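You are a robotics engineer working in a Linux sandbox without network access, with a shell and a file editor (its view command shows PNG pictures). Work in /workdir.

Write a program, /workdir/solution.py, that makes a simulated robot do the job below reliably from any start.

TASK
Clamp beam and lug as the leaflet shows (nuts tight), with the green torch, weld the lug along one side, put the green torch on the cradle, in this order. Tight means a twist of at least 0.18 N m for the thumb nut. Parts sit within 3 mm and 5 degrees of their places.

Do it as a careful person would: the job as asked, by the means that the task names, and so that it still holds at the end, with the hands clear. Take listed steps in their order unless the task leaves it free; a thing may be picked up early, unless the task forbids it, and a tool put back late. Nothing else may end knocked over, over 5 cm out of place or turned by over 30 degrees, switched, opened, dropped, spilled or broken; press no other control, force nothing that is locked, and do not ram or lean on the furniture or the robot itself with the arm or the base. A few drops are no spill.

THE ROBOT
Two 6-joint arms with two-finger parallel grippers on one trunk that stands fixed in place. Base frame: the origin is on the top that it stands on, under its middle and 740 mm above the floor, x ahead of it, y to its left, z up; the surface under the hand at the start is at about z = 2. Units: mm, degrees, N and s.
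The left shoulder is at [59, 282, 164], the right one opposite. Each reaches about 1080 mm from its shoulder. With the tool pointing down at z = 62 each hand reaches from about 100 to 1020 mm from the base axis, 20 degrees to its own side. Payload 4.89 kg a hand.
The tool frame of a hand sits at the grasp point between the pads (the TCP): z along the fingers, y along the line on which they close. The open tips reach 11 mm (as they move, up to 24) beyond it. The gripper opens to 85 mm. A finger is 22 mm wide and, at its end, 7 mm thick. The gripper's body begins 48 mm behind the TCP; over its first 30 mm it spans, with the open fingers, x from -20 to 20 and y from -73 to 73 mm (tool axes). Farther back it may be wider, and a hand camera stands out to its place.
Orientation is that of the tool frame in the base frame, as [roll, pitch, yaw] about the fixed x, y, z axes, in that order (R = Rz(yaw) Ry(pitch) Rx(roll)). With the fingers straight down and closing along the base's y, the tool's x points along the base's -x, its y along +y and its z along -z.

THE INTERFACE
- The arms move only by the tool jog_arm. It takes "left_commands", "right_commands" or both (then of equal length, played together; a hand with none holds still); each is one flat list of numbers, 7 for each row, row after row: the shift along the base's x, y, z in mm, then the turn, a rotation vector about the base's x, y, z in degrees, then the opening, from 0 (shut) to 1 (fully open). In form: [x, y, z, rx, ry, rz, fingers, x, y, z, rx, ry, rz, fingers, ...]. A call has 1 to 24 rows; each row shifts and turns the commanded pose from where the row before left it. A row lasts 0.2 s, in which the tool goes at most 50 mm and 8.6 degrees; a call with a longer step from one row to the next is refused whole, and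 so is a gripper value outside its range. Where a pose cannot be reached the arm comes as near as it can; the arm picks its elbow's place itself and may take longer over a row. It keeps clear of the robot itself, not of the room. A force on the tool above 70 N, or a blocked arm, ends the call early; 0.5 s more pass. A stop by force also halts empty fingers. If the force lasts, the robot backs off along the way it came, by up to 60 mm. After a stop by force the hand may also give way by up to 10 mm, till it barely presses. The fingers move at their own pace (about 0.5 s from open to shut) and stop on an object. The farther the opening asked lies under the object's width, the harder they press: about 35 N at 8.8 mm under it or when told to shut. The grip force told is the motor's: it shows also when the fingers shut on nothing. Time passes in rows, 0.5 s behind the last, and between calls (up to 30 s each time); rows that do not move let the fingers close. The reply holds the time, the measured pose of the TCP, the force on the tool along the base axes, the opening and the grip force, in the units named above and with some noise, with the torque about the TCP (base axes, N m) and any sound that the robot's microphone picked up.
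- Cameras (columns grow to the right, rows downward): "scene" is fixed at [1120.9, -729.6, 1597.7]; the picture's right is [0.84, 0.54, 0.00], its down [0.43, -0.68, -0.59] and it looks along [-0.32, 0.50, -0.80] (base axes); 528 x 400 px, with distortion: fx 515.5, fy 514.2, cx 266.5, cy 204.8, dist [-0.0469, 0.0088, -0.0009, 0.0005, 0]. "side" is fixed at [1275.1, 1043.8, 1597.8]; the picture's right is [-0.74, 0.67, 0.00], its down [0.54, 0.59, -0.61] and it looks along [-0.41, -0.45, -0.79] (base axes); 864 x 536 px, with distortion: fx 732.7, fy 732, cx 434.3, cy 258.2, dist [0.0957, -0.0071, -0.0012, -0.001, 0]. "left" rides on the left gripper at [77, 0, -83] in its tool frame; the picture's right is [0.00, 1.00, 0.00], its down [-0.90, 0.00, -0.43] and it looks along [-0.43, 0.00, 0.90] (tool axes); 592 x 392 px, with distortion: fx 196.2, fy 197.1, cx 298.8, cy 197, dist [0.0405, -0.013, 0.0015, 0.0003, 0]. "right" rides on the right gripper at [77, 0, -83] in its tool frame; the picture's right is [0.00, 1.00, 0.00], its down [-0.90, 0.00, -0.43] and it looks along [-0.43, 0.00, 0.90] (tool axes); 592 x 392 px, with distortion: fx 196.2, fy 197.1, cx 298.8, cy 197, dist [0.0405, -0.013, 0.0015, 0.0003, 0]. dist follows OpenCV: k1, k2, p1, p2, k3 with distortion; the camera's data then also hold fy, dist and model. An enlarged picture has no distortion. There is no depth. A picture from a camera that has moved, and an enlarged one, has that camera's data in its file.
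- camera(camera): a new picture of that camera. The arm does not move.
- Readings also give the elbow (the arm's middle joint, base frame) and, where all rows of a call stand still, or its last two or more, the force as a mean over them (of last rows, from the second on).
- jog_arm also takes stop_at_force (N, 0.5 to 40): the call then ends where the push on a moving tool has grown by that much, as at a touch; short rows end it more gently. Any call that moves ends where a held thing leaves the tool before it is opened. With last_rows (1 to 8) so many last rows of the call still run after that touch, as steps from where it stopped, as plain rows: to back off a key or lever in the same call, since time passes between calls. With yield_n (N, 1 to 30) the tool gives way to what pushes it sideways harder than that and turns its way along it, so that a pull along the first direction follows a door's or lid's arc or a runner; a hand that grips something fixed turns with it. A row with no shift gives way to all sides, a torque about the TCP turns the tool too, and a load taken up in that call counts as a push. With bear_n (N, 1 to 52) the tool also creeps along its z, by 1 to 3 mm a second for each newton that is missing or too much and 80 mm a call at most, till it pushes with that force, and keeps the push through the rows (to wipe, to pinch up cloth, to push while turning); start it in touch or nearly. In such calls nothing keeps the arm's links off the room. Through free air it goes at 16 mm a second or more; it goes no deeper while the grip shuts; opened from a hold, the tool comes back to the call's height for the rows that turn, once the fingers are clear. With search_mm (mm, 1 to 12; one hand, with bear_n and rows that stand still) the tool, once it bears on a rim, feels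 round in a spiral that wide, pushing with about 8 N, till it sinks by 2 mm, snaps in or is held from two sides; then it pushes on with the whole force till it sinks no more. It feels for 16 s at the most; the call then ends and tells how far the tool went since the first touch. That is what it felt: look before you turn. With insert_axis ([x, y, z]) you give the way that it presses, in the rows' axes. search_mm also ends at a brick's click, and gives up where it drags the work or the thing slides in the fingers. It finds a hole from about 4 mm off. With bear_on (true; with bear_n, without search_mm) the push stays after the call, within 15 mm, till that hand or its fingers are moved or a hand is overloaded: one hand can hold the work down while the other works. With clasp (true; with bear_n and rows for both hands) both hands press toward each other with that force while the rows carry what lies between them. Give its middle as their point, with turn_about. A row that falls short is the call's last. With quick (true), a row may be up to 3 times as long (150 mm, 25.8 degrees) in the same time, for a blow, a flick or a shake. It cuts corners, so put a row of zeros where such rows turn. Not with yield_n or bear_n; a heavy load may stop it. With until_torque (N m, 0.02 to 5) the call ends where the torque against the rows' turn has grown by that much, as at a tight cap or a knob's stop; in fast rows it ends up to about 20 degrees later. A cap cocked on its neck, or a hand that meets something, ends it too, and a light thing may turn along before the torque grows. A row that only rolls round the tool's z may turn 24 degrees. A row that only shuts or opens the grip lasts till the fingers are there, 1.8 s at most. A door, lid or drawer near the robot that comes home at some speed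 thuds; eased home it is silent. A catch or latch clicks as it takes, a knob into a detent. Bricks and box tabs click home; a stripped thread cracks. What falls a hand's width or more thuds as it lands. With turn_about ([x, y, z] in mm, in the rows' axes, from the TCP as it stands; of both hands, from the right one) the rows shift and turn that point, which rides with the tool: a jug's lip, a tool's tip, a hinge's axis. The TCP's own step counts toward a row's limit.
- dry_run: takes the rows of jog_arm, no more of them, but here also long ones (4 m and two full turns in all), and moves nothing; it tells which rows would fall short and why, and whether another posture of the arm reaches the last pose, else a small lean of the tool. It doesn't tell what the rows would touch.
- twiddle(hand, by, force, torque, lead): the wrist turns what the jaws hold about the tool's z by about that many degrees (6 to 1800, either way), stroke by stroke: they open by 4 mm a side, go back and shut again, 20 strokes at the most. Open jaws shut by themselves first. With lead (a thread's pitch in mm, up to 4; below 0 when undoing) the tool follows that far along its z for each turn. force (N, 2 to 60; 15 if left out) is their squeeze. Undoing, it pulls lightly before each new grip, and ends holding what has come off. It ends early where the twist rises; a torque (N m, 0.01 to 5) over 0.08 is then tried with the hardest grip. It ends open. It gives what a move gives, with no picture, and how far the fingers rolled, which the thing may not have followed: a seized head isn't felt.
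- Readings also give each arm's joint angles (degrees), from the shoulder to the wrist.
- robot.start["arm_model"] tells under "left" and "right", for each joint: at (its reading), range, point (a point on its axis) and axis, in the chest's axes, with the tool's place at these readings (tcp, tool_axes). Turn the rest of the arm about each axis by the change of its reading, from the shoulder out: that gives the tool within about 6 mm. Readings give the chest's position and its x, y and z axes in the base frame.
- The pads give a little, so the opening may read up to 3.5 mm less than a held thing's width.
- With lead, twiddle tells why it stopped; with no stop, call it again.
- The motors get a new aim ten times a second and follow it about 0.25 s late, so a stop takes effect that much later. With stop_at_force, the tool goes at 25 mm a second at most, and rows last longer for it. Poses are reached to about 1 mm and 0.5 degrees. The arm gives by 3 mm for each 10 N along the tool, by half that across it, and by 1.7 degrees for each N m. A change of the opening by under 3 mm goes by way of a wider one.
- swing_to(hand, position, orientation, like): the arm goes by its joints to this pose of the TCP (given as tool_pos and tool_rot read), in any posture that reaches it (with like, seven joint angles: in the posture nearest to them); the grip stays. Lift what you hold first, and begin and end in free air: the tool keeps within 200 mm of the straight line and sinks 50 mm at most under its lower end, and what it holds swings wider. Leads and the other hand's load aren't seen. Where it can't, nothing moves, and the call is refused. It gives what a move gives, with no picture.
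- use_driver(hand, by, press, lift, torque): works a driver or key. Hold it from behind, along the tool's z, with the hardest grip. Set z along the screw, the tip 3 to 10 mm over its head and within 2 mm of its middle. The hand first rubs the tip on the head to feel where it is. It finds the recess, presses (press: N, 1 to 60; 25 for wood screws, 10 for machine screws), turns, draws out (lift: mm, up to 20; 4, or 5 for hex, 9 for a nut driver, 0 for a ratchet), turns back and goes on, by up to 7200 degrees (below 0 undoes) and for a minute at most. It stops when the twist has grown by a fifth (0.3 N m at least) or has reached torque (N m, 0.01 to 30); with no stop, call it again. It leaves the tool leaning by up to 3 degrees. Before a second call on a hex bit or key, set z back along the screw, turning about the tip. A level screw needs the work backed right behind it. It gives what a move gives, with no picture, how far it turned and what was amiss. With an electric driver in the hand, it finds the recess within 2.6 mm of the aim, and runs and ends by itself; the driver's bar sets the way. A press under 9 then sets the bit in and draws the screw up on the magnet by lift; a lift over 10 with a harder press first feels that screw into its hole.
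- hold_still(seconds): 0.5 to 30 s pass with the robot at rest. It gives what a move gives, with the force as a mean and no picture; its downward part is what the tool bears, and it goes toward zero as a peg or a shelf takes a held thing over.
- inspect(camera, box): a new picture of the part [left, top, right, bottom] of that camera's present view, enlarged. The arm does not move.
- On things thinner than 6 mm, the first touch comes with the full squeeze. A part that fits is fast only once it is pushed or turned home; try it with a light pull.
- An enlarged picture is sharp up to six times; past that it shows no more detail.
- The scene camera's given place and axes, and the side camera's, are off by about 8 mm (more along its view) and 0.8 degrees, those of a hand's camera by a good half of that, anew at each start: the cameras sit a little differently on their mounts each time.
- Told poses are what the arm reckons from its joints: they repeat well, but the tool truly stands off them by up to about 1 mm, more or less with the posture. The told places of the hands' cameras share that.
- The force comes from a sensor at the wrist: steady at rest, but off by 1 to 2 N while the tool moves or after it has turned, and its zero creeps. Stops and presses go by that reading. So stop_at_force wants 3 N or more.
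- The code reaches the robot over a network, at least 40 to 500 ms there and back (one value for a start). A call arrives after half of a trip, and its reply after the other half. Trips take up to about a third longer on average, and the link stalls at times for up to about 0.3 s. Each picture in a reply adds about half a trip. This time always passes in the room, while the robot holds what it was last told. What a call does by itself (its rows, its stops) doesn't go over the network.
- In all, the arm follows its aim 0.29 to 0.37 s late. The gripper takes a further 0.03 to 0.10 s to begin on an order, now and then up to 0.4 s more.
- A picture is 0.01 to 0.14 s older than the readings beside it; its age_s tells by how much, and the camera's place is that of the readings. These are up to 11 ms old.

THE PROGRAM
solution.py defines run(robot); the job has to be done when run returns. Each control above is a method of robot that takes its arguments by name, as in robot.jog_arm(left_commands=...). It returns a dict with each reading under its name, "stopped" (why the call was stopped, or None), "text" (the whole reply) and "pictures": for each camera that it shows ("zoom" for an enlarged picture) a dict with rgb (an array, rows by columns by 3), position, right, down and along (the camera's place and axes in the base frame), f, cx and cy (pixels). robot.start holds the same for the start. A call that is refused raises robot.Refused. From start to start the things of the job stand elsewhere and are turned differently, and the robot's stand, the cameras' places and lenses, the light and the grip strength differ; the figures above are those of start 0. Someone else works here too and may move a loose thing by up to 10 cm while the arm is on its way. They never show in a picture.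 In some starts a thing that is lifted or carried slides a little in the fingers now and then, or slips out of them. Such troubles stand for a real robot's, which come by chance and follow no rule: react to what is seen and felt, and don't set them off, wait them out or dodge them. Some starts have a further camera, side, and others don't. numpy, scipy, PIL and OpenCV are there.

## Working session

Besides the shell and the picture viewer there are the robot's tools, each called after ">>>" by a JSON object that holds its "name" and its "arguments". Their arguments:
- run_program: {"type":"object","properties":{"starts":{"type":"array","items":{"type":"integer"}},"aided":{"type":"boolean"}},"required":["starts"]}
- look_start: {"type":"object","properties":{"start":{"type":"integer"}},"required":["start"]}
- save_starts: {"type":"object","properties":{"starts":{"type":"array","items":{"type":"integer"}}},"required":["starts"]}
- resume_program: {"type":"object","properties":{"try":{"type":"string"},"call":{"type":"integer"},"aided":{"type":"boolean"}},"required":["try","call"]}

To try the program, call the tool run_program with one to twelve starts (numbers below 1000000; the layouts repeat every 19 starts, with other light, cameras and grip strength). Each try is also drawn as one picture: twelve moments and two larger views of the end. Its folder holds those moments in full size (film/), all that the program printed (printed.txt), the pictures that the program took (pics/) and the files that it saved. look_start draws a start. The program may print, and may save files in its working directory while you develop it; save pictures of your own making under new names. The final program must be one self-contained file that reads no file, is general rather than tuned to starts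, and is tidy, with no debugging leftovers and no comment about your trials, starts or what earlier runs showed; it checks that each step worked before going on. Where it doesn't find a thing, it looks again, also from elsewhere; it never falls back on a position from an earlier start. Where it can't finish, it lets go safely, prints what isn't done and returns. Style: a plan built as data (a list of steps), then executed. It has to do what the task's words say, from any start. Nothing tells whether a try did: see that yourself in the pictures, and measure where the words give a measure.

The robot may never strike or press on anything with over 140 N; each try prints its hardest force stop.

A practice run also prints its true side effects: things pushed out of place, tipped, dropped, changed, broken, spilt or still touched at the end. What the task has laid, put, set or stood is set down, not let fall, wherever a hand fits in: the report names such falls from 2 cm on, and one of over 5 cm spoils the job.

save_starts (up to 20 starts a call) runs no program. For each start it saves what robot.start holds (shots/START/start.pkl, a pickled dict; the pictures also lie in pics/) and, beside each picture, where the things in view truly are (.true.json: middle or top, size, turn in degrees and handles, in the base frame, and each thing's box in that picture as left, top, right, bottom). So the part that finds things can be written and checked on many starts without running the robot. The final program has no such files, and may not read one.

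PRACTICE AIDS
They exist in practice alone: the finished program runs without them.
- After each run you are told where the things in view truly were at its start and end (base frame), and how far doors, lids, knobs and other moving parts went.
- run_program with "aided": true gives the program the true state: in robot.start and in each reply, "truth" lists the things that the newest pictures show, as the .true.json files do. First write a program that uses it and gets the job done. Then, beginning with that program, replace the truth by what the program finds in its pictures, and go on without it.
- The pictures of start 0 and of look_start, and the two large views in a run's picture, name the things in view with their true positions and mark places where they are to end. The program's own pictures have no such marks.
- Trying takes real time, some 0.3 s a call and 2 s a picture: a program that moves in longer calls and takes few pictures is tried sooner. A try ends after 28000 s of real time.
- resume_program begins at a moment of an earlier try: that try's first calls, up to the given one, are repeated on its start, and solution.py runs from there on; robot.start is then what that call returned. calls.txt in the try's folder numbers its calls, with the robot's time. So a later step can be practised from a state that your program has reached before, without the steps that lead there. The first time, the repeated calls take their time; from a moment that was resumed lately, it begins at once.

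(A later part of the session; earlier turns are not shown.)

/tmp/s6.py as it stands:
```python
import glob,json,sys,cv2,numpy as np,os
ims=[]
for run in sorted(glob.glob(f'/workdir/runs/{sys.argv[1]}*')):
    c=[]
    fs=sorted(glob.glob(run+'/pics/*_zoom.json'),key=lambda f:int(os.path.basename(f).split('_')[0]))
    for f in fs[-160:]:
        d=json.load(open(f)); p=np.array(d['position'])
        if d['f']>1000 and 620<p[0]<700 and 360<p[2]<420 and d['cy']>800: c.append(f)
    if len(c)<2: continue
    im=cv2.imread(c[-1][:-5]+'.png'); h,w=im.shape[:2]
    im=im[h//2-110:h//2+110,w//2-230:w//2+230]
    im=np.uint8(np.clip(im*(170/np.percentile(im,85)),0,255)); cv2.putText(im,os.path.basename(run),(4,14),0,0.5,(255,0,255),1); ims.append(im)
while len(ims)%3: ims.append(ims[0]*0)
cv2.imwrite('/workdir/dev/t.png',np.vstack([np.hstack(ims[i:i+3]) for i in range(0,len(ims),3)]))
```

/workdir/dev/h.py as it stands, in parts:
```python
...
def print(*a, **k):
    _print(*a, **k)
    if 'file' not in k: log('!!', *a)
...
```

>>> {"name": "run_program", "arguments": {"starts": [207,226,181,182,183,184,185,186,187,189,190,197]}}

```text
start 207: the program ran to its end; ended at 1251 s after 706 calls; force stops 0; side effects: none; picture: runs/042_start207/film.png
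truly, at the start (base frame, mm): beam shoe middle [723.0, -21.0, 30.0], turned 178.0 degrees; forked strap middle [693.0, -148.0, 24.0], turned -104.0 degrees; beam shoe middle [610.0, -84.0, 61.0], turned 90.0 degrees; forked strap middle [389.0, -153.0, 24.0], turned 69.0 degrees; narrow beam middle [684.0, 197.0, 40.0], turned 110.0 degrees; lifting lug middle [390.0, 460.0, 49.0], turned 90.0 degrees; thumb nut middle [659.0, 354.0, 9.0], turned 34.0 degrees; thumb nut middle [462.0, 500.0, 9.0], turned 179.0 degrees; green torch middle [553.0, 532.0, 63.0], turned 115.0 degrees; cradle top [553.0, 532.0, 69.0], turned 115.0 degrees; weld card middle [191.0, 280.0, 84.0], turned 90.0 degrees; green torch trigger middle [551.0, 552.0, 85.0], slid to -0.0 (shut 0.0, open 5.0)
truly, at the end (base frame, mm): beam shoe middle [490.0, 306.0, 89.0], turned 90.0 degrees; forked strap middle [491.0, 121.0, 151.0], turned -91.0 degrees; beam shoe middle [490.0, 94.0, 89.0], turned -90.0 degrees; forked strap middle [490.0, 279.0, 151.0], turned 90.0 degrees; narrow beam middle [489.0, 200.0, 92.0], turned 90.0 degrees; lifting lug middle [490.0, 200.0, 173.0], turned -89.0 degrees; thumb nut middle [490.0, 80.0, 149.0], turned 73.0 degrees; thumb nut middle [490.0, 320.0, 149.0], turned 3.0 degrees; green torch middle [553.0, 533.0, 63.0], turned 115.0 degrees; cradle top [553.0, 532.0, 69.0], turned 115.0 degrees; leaflet middle [189.0, -130.0, 133.0], turned 96.0 degrees; weld card middle [199.0, 276.0, 84.0], turned 90.0 degrees
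truly, parts that move: green torch trigger slides from 0 (shut) to 5 (open) mm: -0 at the start, -0 to 5 on the way, -0 at the end; bench welder switch turns from 0 (shut) to 90 (open) degrees: 90 at the start, 90 to 90 on the way, 90 at the end

start 226: the program ran to its end; ended at 1306 s after 740 calls; force stops 0; side effects: none; picture: runs/042_start226/film.png
truly, at the start (base frame, mm): beam shoe middle [723.0, -21.0, 30.0], turned 178.0 degrees; forked strap middle [693.0, -148.0, 24.0], turned -104.0 degrees; beam shoe middle [610.0, -84.0, 61.0], turned 90.0 degrees; forked strap middle [389.0, -153.0, 24.0], turned 69.0 degrees; narrow beam middle [684.0, 197.0, 40.0], turned 110.0 degrees; lifting lug middle [390.0, 460.0, 49.0], turned 90.0 degrees; thumb nut middle [659.0, 354.0, 9.0], turned 34.0 degrees; thumb nut middle [462.0, 500.0, 9.0], turned 179.0 degrees; green torch middle [553.0, 532.0, 63.0], turned 115.0 degrees; cradle top [553.0, 532.0, 69.0], turned 115.0 degrees; green torch trigger middle [551.0, 552.0, 85.0], slid to -0.0 (shut 0.0, open 5.0); leaflet middle [189.0, -130.0, 133.0], turned 96.0 degrees
truly, at the end (base frame, mm): beam shoe middle [490.0, 306.0, 89.0], turned 90.0 degrees; forked strap middle [490.0, 121.0, 151.0], turned -90.0 degrees; beam shoe middle [490.0, 94.0, 89.0], turned -91.0 degrees; forked strap middle [490.0, 280.0, 151.0], turned 90.0 degrees; narrow beam middle [489.0, 200.0, 92.0], turned 90.0 degrees; lifting lug middle [490.0, 199.0, 173.0], turned -90.0 degrees; thumb nut middle [490.0, 80.0, 149.0], turned 46.0 degrees; thumb nut middle [490.0, 320.0, 149.0], turned -22.0 degrees; green torch middle [553.0, 532.0, 63.0], turned 115.0 degrees; cradle top [553.0, 532.0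, 69.0], turned 115.0 degrees; leaflet middle [189.0, -130.0, 133.0], turned 96.0 degrees; weld card middle [201.0, 277.0, 84.0], turned 90.0 degrees
truly, parts that move: green torch trigger slides from 0 (shut) to 5 (open) mm: -0 at the start, -0 to 5 on the way, -0 at the end; bench welder switch turns from 0 (shut) to 90 (open) degrees: 90 at the start, 90 to 90 on the way, 90 at the end
lay the beam into the shoes: the fingers met something on their way to the beam

start 181: the program ran to its end; ended at 1383 s after 638 calls; force stops 0; side effects: none; picture: runs/042_start181/film.png
truly, at the start (base frame, mm): beam shoe middle [693.0, -154.0, 30.0], turned -91.0 degrees; forked strap middle [351.0, 118.0, 24.0], turned -101.0 degrees; beam shoe middle [610.0, -34.0, 61.0], turned 90.0 degrees; forked strap middle [380.0, -101.0, 24.0], turned -114.0 degrees; narrow beam middle [673.0, 171.0, 40.0], turned 125.0 degrees; lifting lug middle [390.0, 510.0, 49.0], turned 90.0 degrees; thumb nut middle [474.0, 474.0, 9.0], turned 139.0 degrees; thumb nut middle [443.0, 624.0, 9.0], turned -73.0 degrees; green torch middle [553.0, 582.0, 63.0], turned 115.0 degrees; cradle top [553.0, 582.0, 69.0], turned 115.0 degrees; leaflet middle [184.0, -66.0, 133.0], turned 90.0 degrees; green torch trigger middle [551.0, 602.0, 85.0], slid to -0.0 (shut 0.0, open 5.0); weld card middle [191.0, 330.0, 84.0], turned 90.0 degrees
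truly, at the end (base frame, mm): beam shoe middle [490.0, 356.0, 89.0], turned 89.0 degrees; forked strap middle [489.0, 329.0, 151.0], turned 90.0 degrees; beam shoe middle [490.0, 144.0, 89.0], turned -89.0 degrees; forked strap middle [489.0, 171.0, 151.0], turned -89.0 degrees; narrow beam middle [490.0, 250.0, 92.0], turned 90.0 degrees; lifting lug middle [489.0, 250.0, 173.0], turned -90.0 degrees; thumb nut middle [490.0, 130.0, 149.0], turned 119.0 degrees; thumb nut middle [490.0, 370.0, 149.0], turned -24.0 degrees; green torch middle [553.0, 582.0, 63.0], turned 115.0 degrees; cradle top [553.0, 582.0, 69.0], turned 115.0 degrees; weld card middle [199.0, 339.0, 84.0], turned 90.0 degrees; leaflet middle [184.0, -66.0, 133.0], turned 90.0 degrees
truly, parts that move: green torch trigger slides from 0 (shut) to 5 (open) mm: -0 at the start, -0 to 5 on the way, -0 at the end; bench welder switch turns from 0 (shut) to 90 (open) degrees: 90 at the start, 90 to 90 on the way, 90 at the end
stand the second shoe in its ringed holes: the shoe slipped out of the fingers
screw the second nut tight: the nut slipped out of the fingers

start 182: the program ran to its end; ended at 1130 s after 615 calls; force stops 0; side effects: none; picture: runs/042_start182/film.png
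truly, at the start (base frame, mm): beam shoe middle [574.0, -301.0, 59.0], turned 132.0 degrees; forked strap middle [685.0, -240.0, 24.0], turned 89.0 degrees; beam shoe middle [610.0, -134.0, 61.0], turned 90.0 degrees; forked strap middle [413.0, -165.0, 29.0], turned 89.0 degrees; narrow beam middle [671.0, 19.0, 40.0], turned 96.0 degrees; lifting lug middle [390.0, 410.0, 49.0], turned 90.0 degrees; thumb nut middle [650.0, 172.0, 9.0], turned 24.0 degrees; thumb nut middle [608.0, 376.0, 9.0], turned 38.0 degrees; green torch middle [553.0, 482.0, 63.0], turned 115.0 degrees; cradle top [553.0, 482.0, 69.0], turned 115.0 degrees; weld card middle [191.0, 230.0, 84.0], turned 90.0 degrees; green torch trigger middle [551.0, 502.0, 85.0], slid to -0.0 (shut 0.0, open 5.0); leaflet middle [273.0, -161.0, 133.0], turned 94.0 degrees; bench welder switch middle [296.0, 682.0, 188.0], turned to 90.0 degrees (shut 0.0, open 90.0)
truly, at the end (base frame, mm): beam shoe middle [490.0, 44.0, 89.0], turned -90.0 degrees; forked strap middle [490.0, 229.0, 151.0], turned 90.0 degrees; beam shoe middle [490.0, 256.0, 89.0], turned 90.0 degrees; forked strap middle [489.0, 71.0, 151.0], turned -90.0 degrees; narrow beam middle [490.0, 151.0, 92.0], turned 90.0 degrees; lifting lug middle [489.0, 149.0, 173.0], turned -90.0 degrees; thumb nut middle [490.0, 270.0, 149.0], turned 98.0 degrees; thumb nut middle [490.0, 30.0, 149.0], turned 66.0 degrees; green torch middle [553.0, 482.0, 63.0], turned 115.0 degrees; cradle top [553.0, 482.0, 69.0], turned 115.0 degrees; leaflet middle [273.0, -161.0, 133.0], turned 94.0 degrees; weld card middle [198.0, 237.0, 84.0], turned 88.0 degrees
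truly, parts that move: green torch trigger slides from 0 (shut) to 5 (open) mm: -0 at the start, -0 to 5 on the way, -0 at the end; bench welder switch turns from 0 (shut) to 90 (open) degrees: 90 at the start, 90 to 90 on the way, 90 at the end

start 183: the program ran to its end; ended at 1230 s after 659 calls; force stops 0; side effects: none; picture: runs/042_start183/film.png
truly, at the start (base frame, mm): beam shoe middle [600.0, -355.0, 30.0], turned 83.0 degrees; forked strap middle [377.0, -90.0, 24.0], turned -134.0 degrees; beam shoe middle [636.0, -48.0, 30.0], turned 44.0 degrees; forked strap middle [383.0, -202.0, 24.0], turned -76.0 degrees; narrow beam middle [647.0, 173.0, 40.0], turned -80.0 degrees; lifting lug middle [390.0, 410.0, 49.0], turned 90.0 degrees; thumb nut middle [702.0, 350.0, 9.0], turned 10.0 degrees; thumb nut middle [642.0, 352.0, 9.0], turned -123.0 degrees; green torch middle [553.0, 482.0, 63.0], turned 115.0 degrees; cradle top [553.0, 482.0, 69.0], turned 115.0 degrees; weld card middle [191.0, 230.0, 84.0], turned 90.0 degrees; leaflet middle [217.0, -201.0, 133.0], turned 90.0 degrees; green torch trigger middle [551.0, 502.0, 85.0], slid to -0.0 (shut 0.0, open 5.0); bench welder switch middle [296.0, 682.0, 188.0], turned to 90.0 degrees (shut 0.0, open 90.0)
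truly, at the end (base frame, mm): beam shoe middle [490.0, 256.0, 89.0], turned 89.0 degrees; forked strap middle [490.0, 71.0, 151.0], turned -91.0 degrees; beam shoe middle [490.0, 44.0, 89.0], turned -91.0 degrees; forked strap middle [490.0, 230.0, 151.0], turned 90.0 degrees; narrow beam middle [489.0, 150.0, 92.0], turned -90.0 degrees; lifting lug middle [490.0, 151.0, 173.0], turned -90.0 degrees; thumb nut middle [489.0, 30.0, 149.0], turned 43.0 degrees; thumb nut middle [490.0, 270.0, 149.0], turned -18.0 degrees; green torch middle [553.0, 482.0, 63.0], turned 115.0 degrees; cradle top [553.0, 482.0, 69.0], turned 115.0 degrees; leaflet middle [217.0, -201.0, 133.0], turned 90.0 degrees; weld card middle [199.0, 237.0, 84.0], turned 89.0 degrees
truly, parts that move: green torch trigger slides from 0 (shut) to 5 (open) mm: -0 at the start, -0 to 5 on the way, -0 at the end; bench welder switch turns from 0 (shut) to 90 (open) degrees: 90 at the start, 90 to 90 on the way, 90 at the end
stand the first shoe in its ringed holes: the shoe slipped out of the fingers
stand the second shoe in its ringed holes: the shoe slipped out of the fingers

start 184: the program ran to its end; ended at 1425 s after 707 calls; force stops 1, the hardest at 70 N; side effects: none; picture: runs/042_start184/film.png
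truly, at the start (base frame, mm): beam shoe middle [731.0, -278.0, 30.0], turned 146.0 degrees; forked strap middle [686.0, -132.0, 24.0], turned -88.0 degrees; beam shoe middle [703.0, 12.0, 30.0], turned 118.0 degrees; forked strap middle [404.0, -115.0, 24.0], turned 122.0 degrees; narrow beam middle [679.0, 244.0, 40.0], turned -77.0 degrees; lifting lug middle [390.0, 460.0, 49.0], turned 90.0 degrees; thumb nut middle [627.0, 399.0, 9.0], turned -77.0 degrees; thumb nut middle [381.0, 581.0, 9.0], turned -38.0 degrees; green torch middle [553.0, 532.0, 63.0], turned 115.0 degrees; cradle top [553.0, 532.0, 69.0], turned 115.0 degrees; weld card middle [191.0, 280.0, 84.0], turned 90.0 degrees; leaflet middle [210.0, -99.0, 133.0], turned 82.0 degrees
truly, at the end (base frame, mm): beam shoe middle [490.0, 306.0, 89.0], turned 90.0 degrees; forked strap middle [490.0, 121.0, 151.0], turned -91.0 degrees; beam shoe middle [490.0, 94.0, 89.0], turned -91.0 degrees; forked strap middle [489.0, 279.0, 151.0], turned 90.0 degrees; narrow beam middle [489.0, 200.0, 92.0], turned -90.0 degrees; lifting lug middle [490.0, 200.0, 173.0], turned -89.0 degrees; thumb nut middle [490.0, 80.0, 149.0], turned -72.0 degrees; thumb nut middle [490.0, 320.0, 149.0], turned -58.0 degrees; green torch middle [553.0, 532.0, 63.0], turned 115.0 degrees; cradle top [553.0, 532.0, 69.0], turned 115.0 degrees; leaflet middle [210.0, -99.0, 133.0], turned 82.0 degrees; weld card middle [199.0, 280.0, 84.0], turned 90.0 degrees
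truly, parts that move: green torch trigger slides from 0 (shut) to 5 (open) mm: -0 at the start, -0 to 5 on the way, -0 at the end; bench welder switch turns from 0 (shut) to 90 (open) degrees: 90 at the start, 90 to 90 on the way, 90 at the end
put the second strap on its stud: the left arm did not arrive (None)
put the second strap on its stud: the strap slipped out of the fingers
set the lug into the forks: the lug slipped out of the fingers

start 185: the program ran to its end; ended at 1041 s after 531 calls; force stops 0; side effects: none; picture: runs/042_start185/film.png
truly, at the start (base frame, mm): beam shoe middle [692.0, -17.0, 59.0], turned 107.0 degrees; forked strap middle [388.0, -17.0, 24.0], turned 113.0 degrees; beam shoe middle [673.0, -78.0, 41.0], turned 153.0 degrees; forked strap middle [528.0, -27.0, 47.0], turned -9.0 degrees; narrow beam middle [657.0, 252.0, 40.0], turned 98.0 degrees; lifting lug middle [390.0, 510.0, 49.0], turned 90.0 degrees; thumb nut middle [657.0, 105.0, 9.0], turned 157.0 degrees; thumb nut middle [617.0, 464.0, 9.0], turned -177.0 degrees; green torch middle [553.0, 582.0, 63.0], turned 115.0 degrees; cradle top [553.0, 582.0, 69.0], turned 115.0 degrees; leaflet middle [208.0, -101.0, 133.0], turned 88.0 degrees; green torch trigger middle [551.0, 602.0, 85.0], slid to -0.0 (shut 0.0, open 5.0)
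truly, at the end (base frame, mm): beam shoe middle [490.0, 144.0, 89.0], turned -91.0 degrees; forked strap middle [490.0, 170.0, 151.0], turned -90.0 degrees; beam shoe middle [490.0, 356.0, 89.0], turned 90.0 degrees; forked strap middle [490.0, 329.0, 151.0], turned 89.0 degrees; narrow beam middle [490.0, 250.0, 92.0], turned 90.0 degrees; lifting lug middle [490.0, 250.0, 173.0], turned -90.0 degrees; thumb nut middle [490.0, 130.0, 149.0], turned -172.0 degrees; thumb nut middle [490.0, 370.0, 149.0], turned -99.0 degrees; green torch middle [554.0, 582.0, 63.0], turned 115.0 degrees; cradle top [553.0, 582.0, 69.0], turned 115.0 degrees; leaflet middle [208.0, -101.0, 133.0], turned 88.0 degrees; weld card middle [199.0, 333.0, 84.0], turned 90.0 degrees
truly, parts that move: green torch trigger slides from 0 (shut) to 5 (open) mm: -0 at the start, -0 to 5 on the way, -0 at the end; bench welder switch turns from 0 (shut) to 90 (open) degrees: 90 at the start, 90 to 90 on the way, 90 at the end
stand the first shoe in its ringed holes: the shoe slipped out of the fingers

start 186: the program ran to its end; ended at 1160 s after 599 calls; force stops 0; side effects: none; picture: runs/042_start186/film.png
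truly, at the start (base frame, mm): beam shoe middle [615.0, -190.0, 59.0], turned 131.0 degrees; forked strap middle [535.0, -44.0, 47.0], turned 90.0 degrees; beam shoe middle [640.0, 121.0, 30.0], turned -73.0 degrees; forked strap middle [387.0, -138.0, 17.0], turned 134.0 degrees; narrow beam middle [673.0, 266.0, 40.0], turned 102.0 degrees; lifting lug middle [390.0, 510.0, 49.0], turned 90.0 degrees; thumb nut middle [690.0, 457.0, 9.0], turned 83.0 degrees; thumb nut middle [584.0, 476.0, 9.0], turned 85.0 degrees; green torch middle [553.0, 582.0, 63.0], turned 115.0 degrees; cradle top [553.0, 582.0, 69.0], turned 115.0 degrees; leaflet middle [191.0, -100.0, 133.0], turned 91.0 degrees; green torch trigger middle [551.0, 602.0, 85.0], slid to -0.0 (shut 0.0, open 5.0)
truly, at the end (base frame, mm): beam shoe middle [490.0, 144.0, 89.0], turned -91.0 degrees; forked strap middle [490.0, 330.0, 151.0], turned 91.0 degrees; beam shoe middle [490.0, 356.0, 89.0], turned 90.0 degrees; forked strap middle [490.0, 171.0, 151.0], turned -91.0 degrees; narrow beam middle [489.0, 250.0, 92.0], turned 90.0 degrees; lifting lug middle [490.0, 249.0, 173.0], turned -90.0 degrees; thumb nut middle [490.0, 130.0, 149.0], turned 110.0 degrees; thumb nut middle [490.0, 370.0, 149.0], turned 105.0 degrees; green torch middle [554.0, 583.0, 63.0], turned 115.0 degrees; cradle top [553.0, 582.0, 69.0], turned 115.0 degrees; weld card middle [201.0, 334.0, 84.0], turned 90.0 degrees; leaflet middle [191.0, -100.0, 133.0], turned 91.0 degrees
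truly, parts that move: green torch trigger slides from 0 (shut) to 5 (open) mm: -0 at the start, -0 to 5 on the way, -0 at the end; bench welder switch turns from 0 (shut) to 90 (open) degrees: 90 at the start, 90 to 90 on the way, 90 at the end

start 187: the program ran to its end; ended at 1424 s after 678 calls; force stops 0; side effects: none; picture: runs/042_start187/film.png
truly, at the start (base frame, mm): beam shoe middle [678.0, -107.0, 59.0], turned 170.0 degrees; forked strap middle [370.0, -31.0, 24.0], turned 42.0 degrees; beam shoe middle [641.0, -176.0, 44.0], turned 66.0 degrees; forked strap middle [353.0, 181.0, 24.0], turned -116.0 degrees; narrow beam middle [684.0, 160.0, 40.0], turned 103.0 degrees; lifting lug middle [390.0, 510.0, 49.0], turned 90.0 degrees; thumb nut middle [653.0, 463.0, 9.0], turned 138.0 degrees; thumb nut middle [638.0, 381.0, 9.0], turned 12.0 degrees; green torch middle [553.0, 582.0, 63.0], turned 115.0 degrees; cradle top [553.0, 582.0, 69.0], turned 115.0 degrees; leaflet middle [190.0, -93.0, 133.0], turned 90.0 degrees; green torch trigger middle [551.0, 602.0, 85.0], slid to -0.0 (shut 0.0, open 5.0)
truly, at the end (base frame, mm): beam shoe middle [490.0, 356.0, 89.0], turned 90.0 degrees; forked strap middle [490.0, 172.0, 151.0], turned -90.0 degrees; beam shoe middle [490.0, 144.0, 89.0], turned -90.0 degrees; forked strap middle [490.0, 328.0, 151.0], turned 91.0 degrees; narrow beam middle [490.0, 250.0, 92.0], turned 90.0 degrees; lifting lug middle [490.0, 250.0, 173.0], turned -90.0 degrees; thumb nut middle [490.0, 130.0, 149.0], turned 164.0 degrees; thumb nut middle [490.0, 370.0, 149.0], turned -95.0 degrees; green torch middle [554.0, 582.0, 63.0], turned 115.0 degrees; cradle top [553.0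, 582.0, 69.0], turned 115.0 degrees; weld card middle [200.0, 335.0, 84.0], turned 90.0 degrees; leaflet middle [190.0, -93.0, 133.0], turned 90.0 degrees
truly, parts that move: green torch trigger slides from 0 (shut) to 5 (open) mm: -0 at the start, -0 to 5 on the way, -0 at the end; bench welder switch turns from 0 (shut) to 90 (open) degrees: 90 at the start, 90 to 90 on the way, 90 at the end
screw the first nut tight: the fingers missed the nut
screw the first nut tight: the nut slipped out of the fingers

start 189: the program ran to its end; ended at 1116 s after 543 calls; force stops 0; side effects: none; picture: runs/042_start189/film.png
truly, at the start (base frame, mm): beam shoe middle [696.0, -166.0, 59.0], turned -146.0 degrees; forked strap middle [535.0, -44.0, 47.0], turned 90.0 degrees; beam shoe middle [691.0, -93.0, 55.0], turned -97.0 degrees; forked strap middle [368.0, -36.0, 24.0], turned -39.0 degrees; narrow beam middle [645.0, 125.0, 40.0], turned 83.0 degrees; lifting lug middle [390.0, 510.0, 49.0], turned 90.0 degrees; thumb nut middle [596.0, 508.0, 9.0], turned -114.0 degrees; thumb nut middle [660.0, 417.0, 9.0], turned 177.0 degrees; green torch middle [553.0, 582.0, 63.0], turned 115.0 degrees; cradle top [553.0, 582.0, 69.0], turned 115.0 degrees; leaflet middle [173.0, -60.0, 133.0], turned 90.0 degrees; green torch trigger middle [551.0, 602.0, 85.0], slid to -0.0 (shut 0.0, open 5.0)
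truly, at the end (base frame, mm): beam shoe middle [490.0, 356.0, 89.0], turned 90.0 degrees; forked strap middle [490.0, 329.0, 151.0], turned 90.0 degrees; beam shoe middle [490.0, 144.0, 89.0], turned -90.0 degrees; forked strap middle [491.0, 171.0, 151.0], turned -90.0 degrees; narrow beam middle [489.0, 251.0, 92.0], turned 90.0 degrees; lifting lug middle [491.0, 250.0, 173.0], turned -90.0 degrees; thumb nut middle [490.0, 370.0, 149.0], turned -13.0 degrees; thumb nut middle [490.0, 130.0, 149.0], turned -173.0 degrees; green torch middle [553.0, 583.0, 63.0], turned 115.0 degrees; cradle top [553.0, 582.0, 69.0], turned 115.0 degrees; weld card middle [199.0, 333.0, 84.0], turned 90.0 degrees; leaflet middle [173.0, -60.0, 133.0], turned 90.0 degrees
truly, parts that move: green torch trigger slides from 0 (shut) to 5 (open) mm: -0 at the start, -0 to 5 on the way, -0 at the end; bench welder switch turns from 0 (shut) to 90 (open) degrees: 90 at the start, 90 to 90 on the way, 90 at the end

start 190: the program ran to its end; ended at 639 s after 232 calls; force stops 0; side effects: none; picture: runs/042_start190/film.png
truly, at the start (base frame, mm): beam shoe middle [377.0, 31.0, 30.0], turned -69.0 degrees; forked strap middle [589.0, -181.0, 30.0], turned 104.0 degrees; beam shoe middle [649.0, 154.0, 30.0], turned -83.0 degrees; forked strap middle [667.0, -41.0, 30.0], turned 172.0 degrees; narrow beam middle [673.0, 254.0, 40.0], turned 107.0 degrees; lifting lug middle [390.0, 510.0, 49.0], turned 90.0 degrees; thumb nut middle [655.0, 498.0, 9.0], turned -53.0 degrees; thumb nut middle [572.0, 469.0, 9.0], turned 76.0 degrees; green torch middle [553.0, 582.0, 63.0], turned 115.0 degrees; cradle top [553.0, 582.0, 69.0], turned 115.0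 degrees; weld card middle [191.0, 330.0, 84.0], turned 90.0 degrees; leaflet middle [214.0, -113.0, 133.0], turned 87.0 degrees
truly, at the end (base frame, mm): beam shoe middle [377.0, 31.0, 30.0], turned -69.0 degrees; forked strap middle [589.0, -181.0, 30.0], turned 104.0 degrees; beam shoe middle [649.0, 154.0, 30.0], turned -83.0 degrees; forked strap middle [667.0, -41.0, 30.0], turned 172.0 degrees; narrow beam middle [673.0, 254.0, 40.0], turned 107.0 degrees; lifting lug middle [390.0, 510.0, 49.0], turned 90.0 degrees; thumb nut middle [655.0, 498.0, 9.0], turned -53.0 degrees; thumb nut middle [572.0, 469.0, 9.0], turned 76.0 degrees; green torch middle [553.0, 582.0, 63.0], turned 115.0 degrees; cradle top [553.0, 582.0, 69.0], turned 115.0 degrees; leaflet middle [214.0, -113.0, 133.0], turned 87.0 degrees; weld card middle [191.0, 330.0, 84.0], turned 90.0 degrees
truly, parts that move: green torch trigger slides from 0 (shut) to 5 (open) mm: -0 at the start, -0 to -0 on the way, -0 at the end
look the bench over: the strap is nowhere to be seen
look the bench over: the strap is nowhere to be seen
Not done: look the bench over; stand the first shoe in its ringed holes; stand the second shoe in its ringed holes; lay the beam into the shoes; put the first strap on its stud; put the second strap on its stud; screw the first nut tight; screw the second nut tight; set the lug into the forks; weld the lug along one side; put the torch on its cradle

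start 197: the program ran to its end; ended at 1533 s after 639 calls; force stops 0; side effects: none; picture: runs/042_start197/film.png
truly, at the start (base frame, mm): beam shoe middle [397.0, -168.0, 30.0], turned -76.0 degrees; forked strap middle [356.0, 257.0, 24.0], turned -88.0 degrees; beam shoe middle [610.0, -84.0, 61.0], turned 90.0 degrees; forked strap middle [470.0, -94.0, 47.0], turned 90.0 degrees; narrow beam middle [663.0, 68.0, 40.0], turned 86.0 degrees; lifting lug middle [390.0, 460.0, 49.0], turned 90.0 degrees; thumb nut middle [459.0, 480.0, 9.0], turned 17.0 degrees; thumb nut middle [642.0, 347.0, 9.0], turned 116.0 degrees; green torch middle [553.0, 533.0, 63.0], turned 115.0 degrees; cradle top [553.0, 533.0, 69.0], turned 115.0 degrees; green torch trigger middle [551.0, 552.0, 85.0], slid to -0.0 (shut 0.0, open 5.0); leaflet middle [180.0, -118.0, 133.0], turned 92.0 degrees; weld card middle [191.0, 280.0, 84.0], turned 90.0 degrees
truly, at the end (base frame, mm): beam shoe middle [490.0, 306.0, 89.0], turned 89.0 degrees; forked strap middle [490.0, 121.0, 151.0], turned -90.0 degrees; beam shoe middle [490.0, 94.0, 89.0], turned -91.0 degrees; forked strap middle [490.0, 279.0, 151.0], turned 89.0 degrees; narrow beam middle [489.0, 200.0, 92.0], turned 90.0 degrees; lifting lug middle [490.0, 199.0, 173.0], turned -90.0 degrees; thumb nut middle [490.0, 320.0, 149.0], turned 170.0 degrees; thumb nut middle [490.0, 80.0, 149.0], turned 122.0 degrees; green torch middle [553.0, 533.0, 63.0], turned 115.0 degrees; cradle top [553.0, 533.0, 69.0], turned 115.0 degrees; weld card middle [202.0, 282.0, 84.0], turned 90.0 degrees; leaflet middle [180.0, -118.0, 133.0], turned 92.0 degrees
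truly, parts that move: green torch trigger slides from 0 (shut) to 5 (open) mm: -0 at the start, -0 to 5 on the way, -0 at the end; bench welder switch turns from 0 (shut) to 90 (open) degrees: 90 at the start, 90 to 90 on the way, 90 at the end
```

```bash
cd /workdir && python /tmp/s6.py 042 && cp dev/t.png dev/t_beads.png; python - <<'E'
import cv2,glob,numpy as np
fs=sorted(glob.glob('/workdir/runs/042_start190/pics/*.png'))[:14]; print([f[-12:] for f in fs])
ims=[cv2.resize(cv2.imread(f),(380,256)) for f in fs]+[np.zeros((256,380,3),np.uint8)]*2
cv2.imwrite('/workdir/dev/t.png',np.vstack([np.hstack(ims[k:k+4]) for k in range(0,16,4)]))
E
cat src/d_search.py | sed -n 1,175p
```

```text
['000_left.png', '00_right.png', '00_scene.png', '000_side.png', '003_zoom.png', '004_zoom.png', '006_zoom.png', '007_zoom.png', '008_zoom.png', '009_zoom.png', '013_zoom.png', '017_zoom.png', '019_zoom.png', '022_zoom.png']


# ---------------------------------------------------------------- finding things whose place is not known

BENCH = np.array([[60.0, -520.0], [860.0, 900.0]])
COLOURS = {"blue": (196, 232, 0.38), "yellow": (40, 62, 0.55), "brass": (30, 62, 0.45), "red": (345, 20, 0.5)}


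def colour_mask(view, colour):
    low, high, saturation = COLOURS[colour]
    smooth = cv2.GaussianBlur(view.rgb, (0, 0), 0.7).astype(np.float32)
    hue, depth, value = cv2.split(cv2.cvtColor(smooth, cv2.COLOR_RGB2HSV))
    return ((hue - low) % 360 < (high - low) % 360) & (depth > saturation) & (depth * value > 16)


def sample(view, image, points):
    pixels = np.clip(view.project(points)[0].round(), 0, view.size - 1).astype(int)
    return image[pixels[..., 1], pixels[..., 0]]


def grid(low, high, cell):
    axes = [np.arange(a, b + cell / 2, cell) for a, b in zip(low, high)]
    return np.stack(np.meshgrid(*axes, indexing="ij"), axis=-1)


def level_edges(views, height, cell, colour):
    """The edges, or the borders of a colour, that the pictures show on a level plane."""
    places = grid([*BENCH[0], height], [*BENCH[1], height], cell)[:, :, 0]
    total, count = 0, 0
    for view in views:
        seen = view.shows(places.reshape(-1, 3)).reshape(places.shape[:2])
        tone = np.dstack([30 * colour_mask(view, colour)] * 3).astype(np.float32) if colour else view.tone
        plan = cv2.remap(tone, view.project(places)[0].astype(np.float32), None, cv2.INTER_LINEAR)
        total = total + ndimage.binary_erosion(seen) * edge_field(plan)
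        count = count + seen
    return ndimage.gaussian_filter(total / (count + 0.25 * len(views)), 0.7)


def standing_guesses(views, solid, levels, period, colour=None, rest=np.eye(4), count=6):
    """The likeliest poses of a solid at rest on the bench, judged by its level edges at these heights."""
    cell = 2.5 if solid.radius < 140 else 4
    points, ways = apply(rest, solid.points), solid.tangents @ rest[:3, :3].T
    layers = []
    for height in levels:
        edges = level_edges(views, height, cell, colour)
        shape = [fft.next_fast_len(n + 40) for n in edges.shape]
        level = (np.abs(points[:, 2] - height) < 0.5) & (np.abs(ways[:, 2]) < 0.01)
        layers.append((fft.fft2(np.complex64(edges), shape), points[level, :2] @ [1, 1j], ways[level, :2] @ [1, 1j]))
    best, best_turn = np.full(edges.shape, -np.inf), np.zeros(edges.shape)
    for turn in np.arange(0, np.radians(period), 1.6 * cell / solid.radius):
        product = 0
        for spectrum, places, tangents in layers:
            template = np.zeros(shape, np.complex64)
            cells = np.round(places * np.exp(1j * turn) / cell)
            np.add.at(template, (cells.real.astype(int), cells.imag.astype(int)), -(tangents * np.exp(1j * turn)) ** 2)
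            product = product + spectrum * np.conj(fft.fft2(template))
        score = fft.ifft2(product).real[:best.shape[0], :best.shape[1]]
        best_turn[score > best] = turn
        best = np.maximum(best, score)
    peaks = np.argwhere(best == ndimage.maximum_filter(best, 9))
    peaks = peaks[np.argsort(-best[tuple(peaks.T)])[:count]]
    return [pose([*(BENCH[0] + cell * peak), 0], spin(np.degrees(best_turn[tuple(peak)]) * Z)) @ rest for peak in peaks]


def colour_blobs(views, colour, others, cell=6):
    """Lumps of space over the bench that have the colour in most pictures, as lists of points, largest first."""
    places = grid([*BENCH[0], 3], [*BENCH[1], 165], cell)
    masks = [colour_mask(view, colour) for view in views]
    votes = sum(sample(view, np.pad(mask[1:-1, 1:-1], 1), places).astype(int) for view, mask in zip(views, masks))
    solid = votes >= 2
    points = places[solid]
    seen = np.array([view.shows(points, others) for view in views])
    hits = np.sum(seen & [sample(view, mask, points) for view, mask in zip(views, masks)], axis=0)
    solid[solid] = (hits >= max(2, 0.3 * len(views))) & (hits >= 0.74 * seen.sum(0))
    labels, count = ndimage.label(ndimage.binary_dilation(solid))
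    blobs = [places[solid & (labels == k + 1)] for k in range(count)]
    return sorted(blobs, key=len, reverse=True)


def stray_table(views, colour, places, others):
    """How far each place of a grid lies outside the colour's outlines or inside other things, with its slope."""
    points = places.reshape(-1, 3)
    squares, looks = 0, 0
    for view in views:
        distance = cv2.distanceTransform(np.uint8(~colour_mask(view, colour)), cv2.DIST_L2, 3)
        away = sample(view, np.minimum(distance, 999), points) * view.project(points)[1] / view.focal
        seen = view.shows(points)
        close = seen & (away > 0) & (away < 25)
        seen[close] = view.shows(points[close], others)
        squares, looks = squares + seen * np.minimum(away, 50) ** 2, looks + seen
    stray = np.sqrt(squares / np.maximum(looks, 1)) - room_around(np.pad(points, ((0, 0), (0, 1))), others, 0)
    stray = ndimage.gaussian_filter(stray.reshape(places.shape[:3]), 0.6)
    return np.stack([stray, *np.gradient(stray, points[1, 2] - points[0, 2])], axis=-1)


def tumbled_guesses(views, solid, colour, blob, others, count=100, cell=3):
    """The likeliest poses, however turned, of a painted solid within a blob of its colour."""
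    rng = np.random.default_rng(len(blob))
    low = blob.min(0) - 25
    table = stray_table(views, colour, grid(low, blob.max(0) + 25, cell), others)
    probes = np.vstack([piece for piece in solid.pieces if len(piece) <= 16]) - solid.middle
    on_a_face = spin(rng.uniform(0, 360, (1200, 1)) * Z) @ np.tile(Rotation.create_group("O").as_matrix(), (50, 1, 1))
    turns = np.vstack([on_a_face, Rotation.from_quat(rng.normal(size=(1500, 4))).as_matrix()])
    middles = blob[rng.integers(len(blob), size=len(turns))]
    for slack in np.geomspace(20, 3, 22):
        arms = probes @ turns.transpose(0, 2, 1)
        cells = np.clip(((middles[:, None] + arms - low) / cell).round().astype(int), 0, np.array(table.shape[:3]) - 1)
        found = table[cells[..., 0], cells[..., 1], cells[..., 2]]
        misses, slopes = found[..., :1], found[..., 1:]
        rows = np.concatenate([slopes, np.radians(np.cross(arms, slopes))], axis=2)
        trusted = (rows / (1 + (misses / slack) ** 2)).transpose(0, 2, 1)
        steps = -np.linalg.solve(trusted @ rows + 0.15 * np.eye(6), trusted @ misses)[..., 0]
        middles, turns = middles + steps[:, :3], spin(steps[:, 3:]) @ turns
    costs = np.minimum(misses[..., 0], 6).mean(1) - 0.5 * (np.abs(turns[:, 2]).max(1) > 0.97)

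    guesses = []
    left = np.argsort(costs)
    while len(left) and len(guesses) < 3 * count:
        k = left[0]
        frame = pose(middles[k] - turns[k] @ solid.middle, turns[k])
        filled = np.mean(solid.distance(apply(inverse(frame), blob)) < 4)
        guesses.append((costs[k] - 6 * filled, frame))
        elsewhere = np.linalg.norm(middles[left] - middles[k], axis=1) >= 8
        left = left[elsewhere | (np.sum(turns[left] * turns[k], (1, 2)) <= 2.95)]
    return [frame for _, frame in sorted(guesses, key=lambda guess: guess[0])[:count]]


def has_room(thing, others):
    """False for a thing that would be sunk in the bench or in others, or would lie where its twin does."""
    balls = np.pad(apply(thing.pose, thing.solid.points[~thing.solid.rounded]), ((0, 0), (0, 1)))
    twins = [other for other in others if other.solid is thing.solid]
    return (np.mean(room_around(balls, others, 0) < -2.5) < 0.28
            and all(np.linalg.norm(twin.middle - thing.middle) > 12 for twin in twins))


def best_fit(views, thing, guesses, play, others, enough):
    """Fits the thing from one guess after another. Gives the best support and the pose that has it."""
    best = 0, thing.pose
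    for guess in guesses:
        candidate = thing.at(guess)
        level_nut = play is FREE and thing.solid is NUT and abs(guess[2, 2]) > 0.9999
        loose = {candidate: STANDING if level_nut else play}
        fit(views, loose, others=others, reaches=(8, 6, 4, 2.5))
        if support(views, candidate, others, 2)[0] > 0.3:
            fit(views, loose, others=others, reaches=(4, 2.5, 1.5, 1.5))
        share, count = support(views, candidate, others, 1.2)
        score = share * min(1, count / (20 * len(views)))
        if score > best[0] and has_room(candidate, others):
            best = score, candidate.pose
        if best[0] >= enough:
            break
    return best


def height_map(things, cell):
    """How high the things stand over each place of the bench."""
    places = grid([*BENCH[0], 0], [*BENCH[1], 0], cell)[:, :, 0]
    heights = np.zeros(places.shape[:2])
    for thing in things:
        near = np.linalg.norm(places[..., :2] - thing.middle[:2], axis=2) < thing.solid.radius
        back = inverse(thing.pose)
        shares = thing.solid.met_at(apply(back, 1e6 * Z), apply(back, places[near]), 0)
        heights[near] = np.maximum(heights[near], 1e6 * (1 - shares))
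    return heights


def come_to_rest(solid, spots, turns, heights, cell):
    """Rolls a solid downhill over each spot till it lies on what is there. Gives its middles and turns."""
    blocks = [piece for piece in solid.pieces if len(piece) <= 16]
    outline = np.vstack([*blocks, solid.spread(40)[0], solid.filling]) - solid.middle
    for step in np.geomspace(14, 0.6, 22):
        arms = outline @ turns.transpose(0, 2, 1)
        cells = np.clip((spots[:, None] + arms[..., :2] - BENCH[0]) / cell + 0.5, 0, np.array(heights.shape) - 1)
        needed = heights[cells[..., 0].astype(int), cells[..., 1].astype(int)] - arms[..., 2]
        turns = spin(step * unit(np.cross(arms[np.arange(len(arms)), needed.argmax(1)], Z))) @ turns
```

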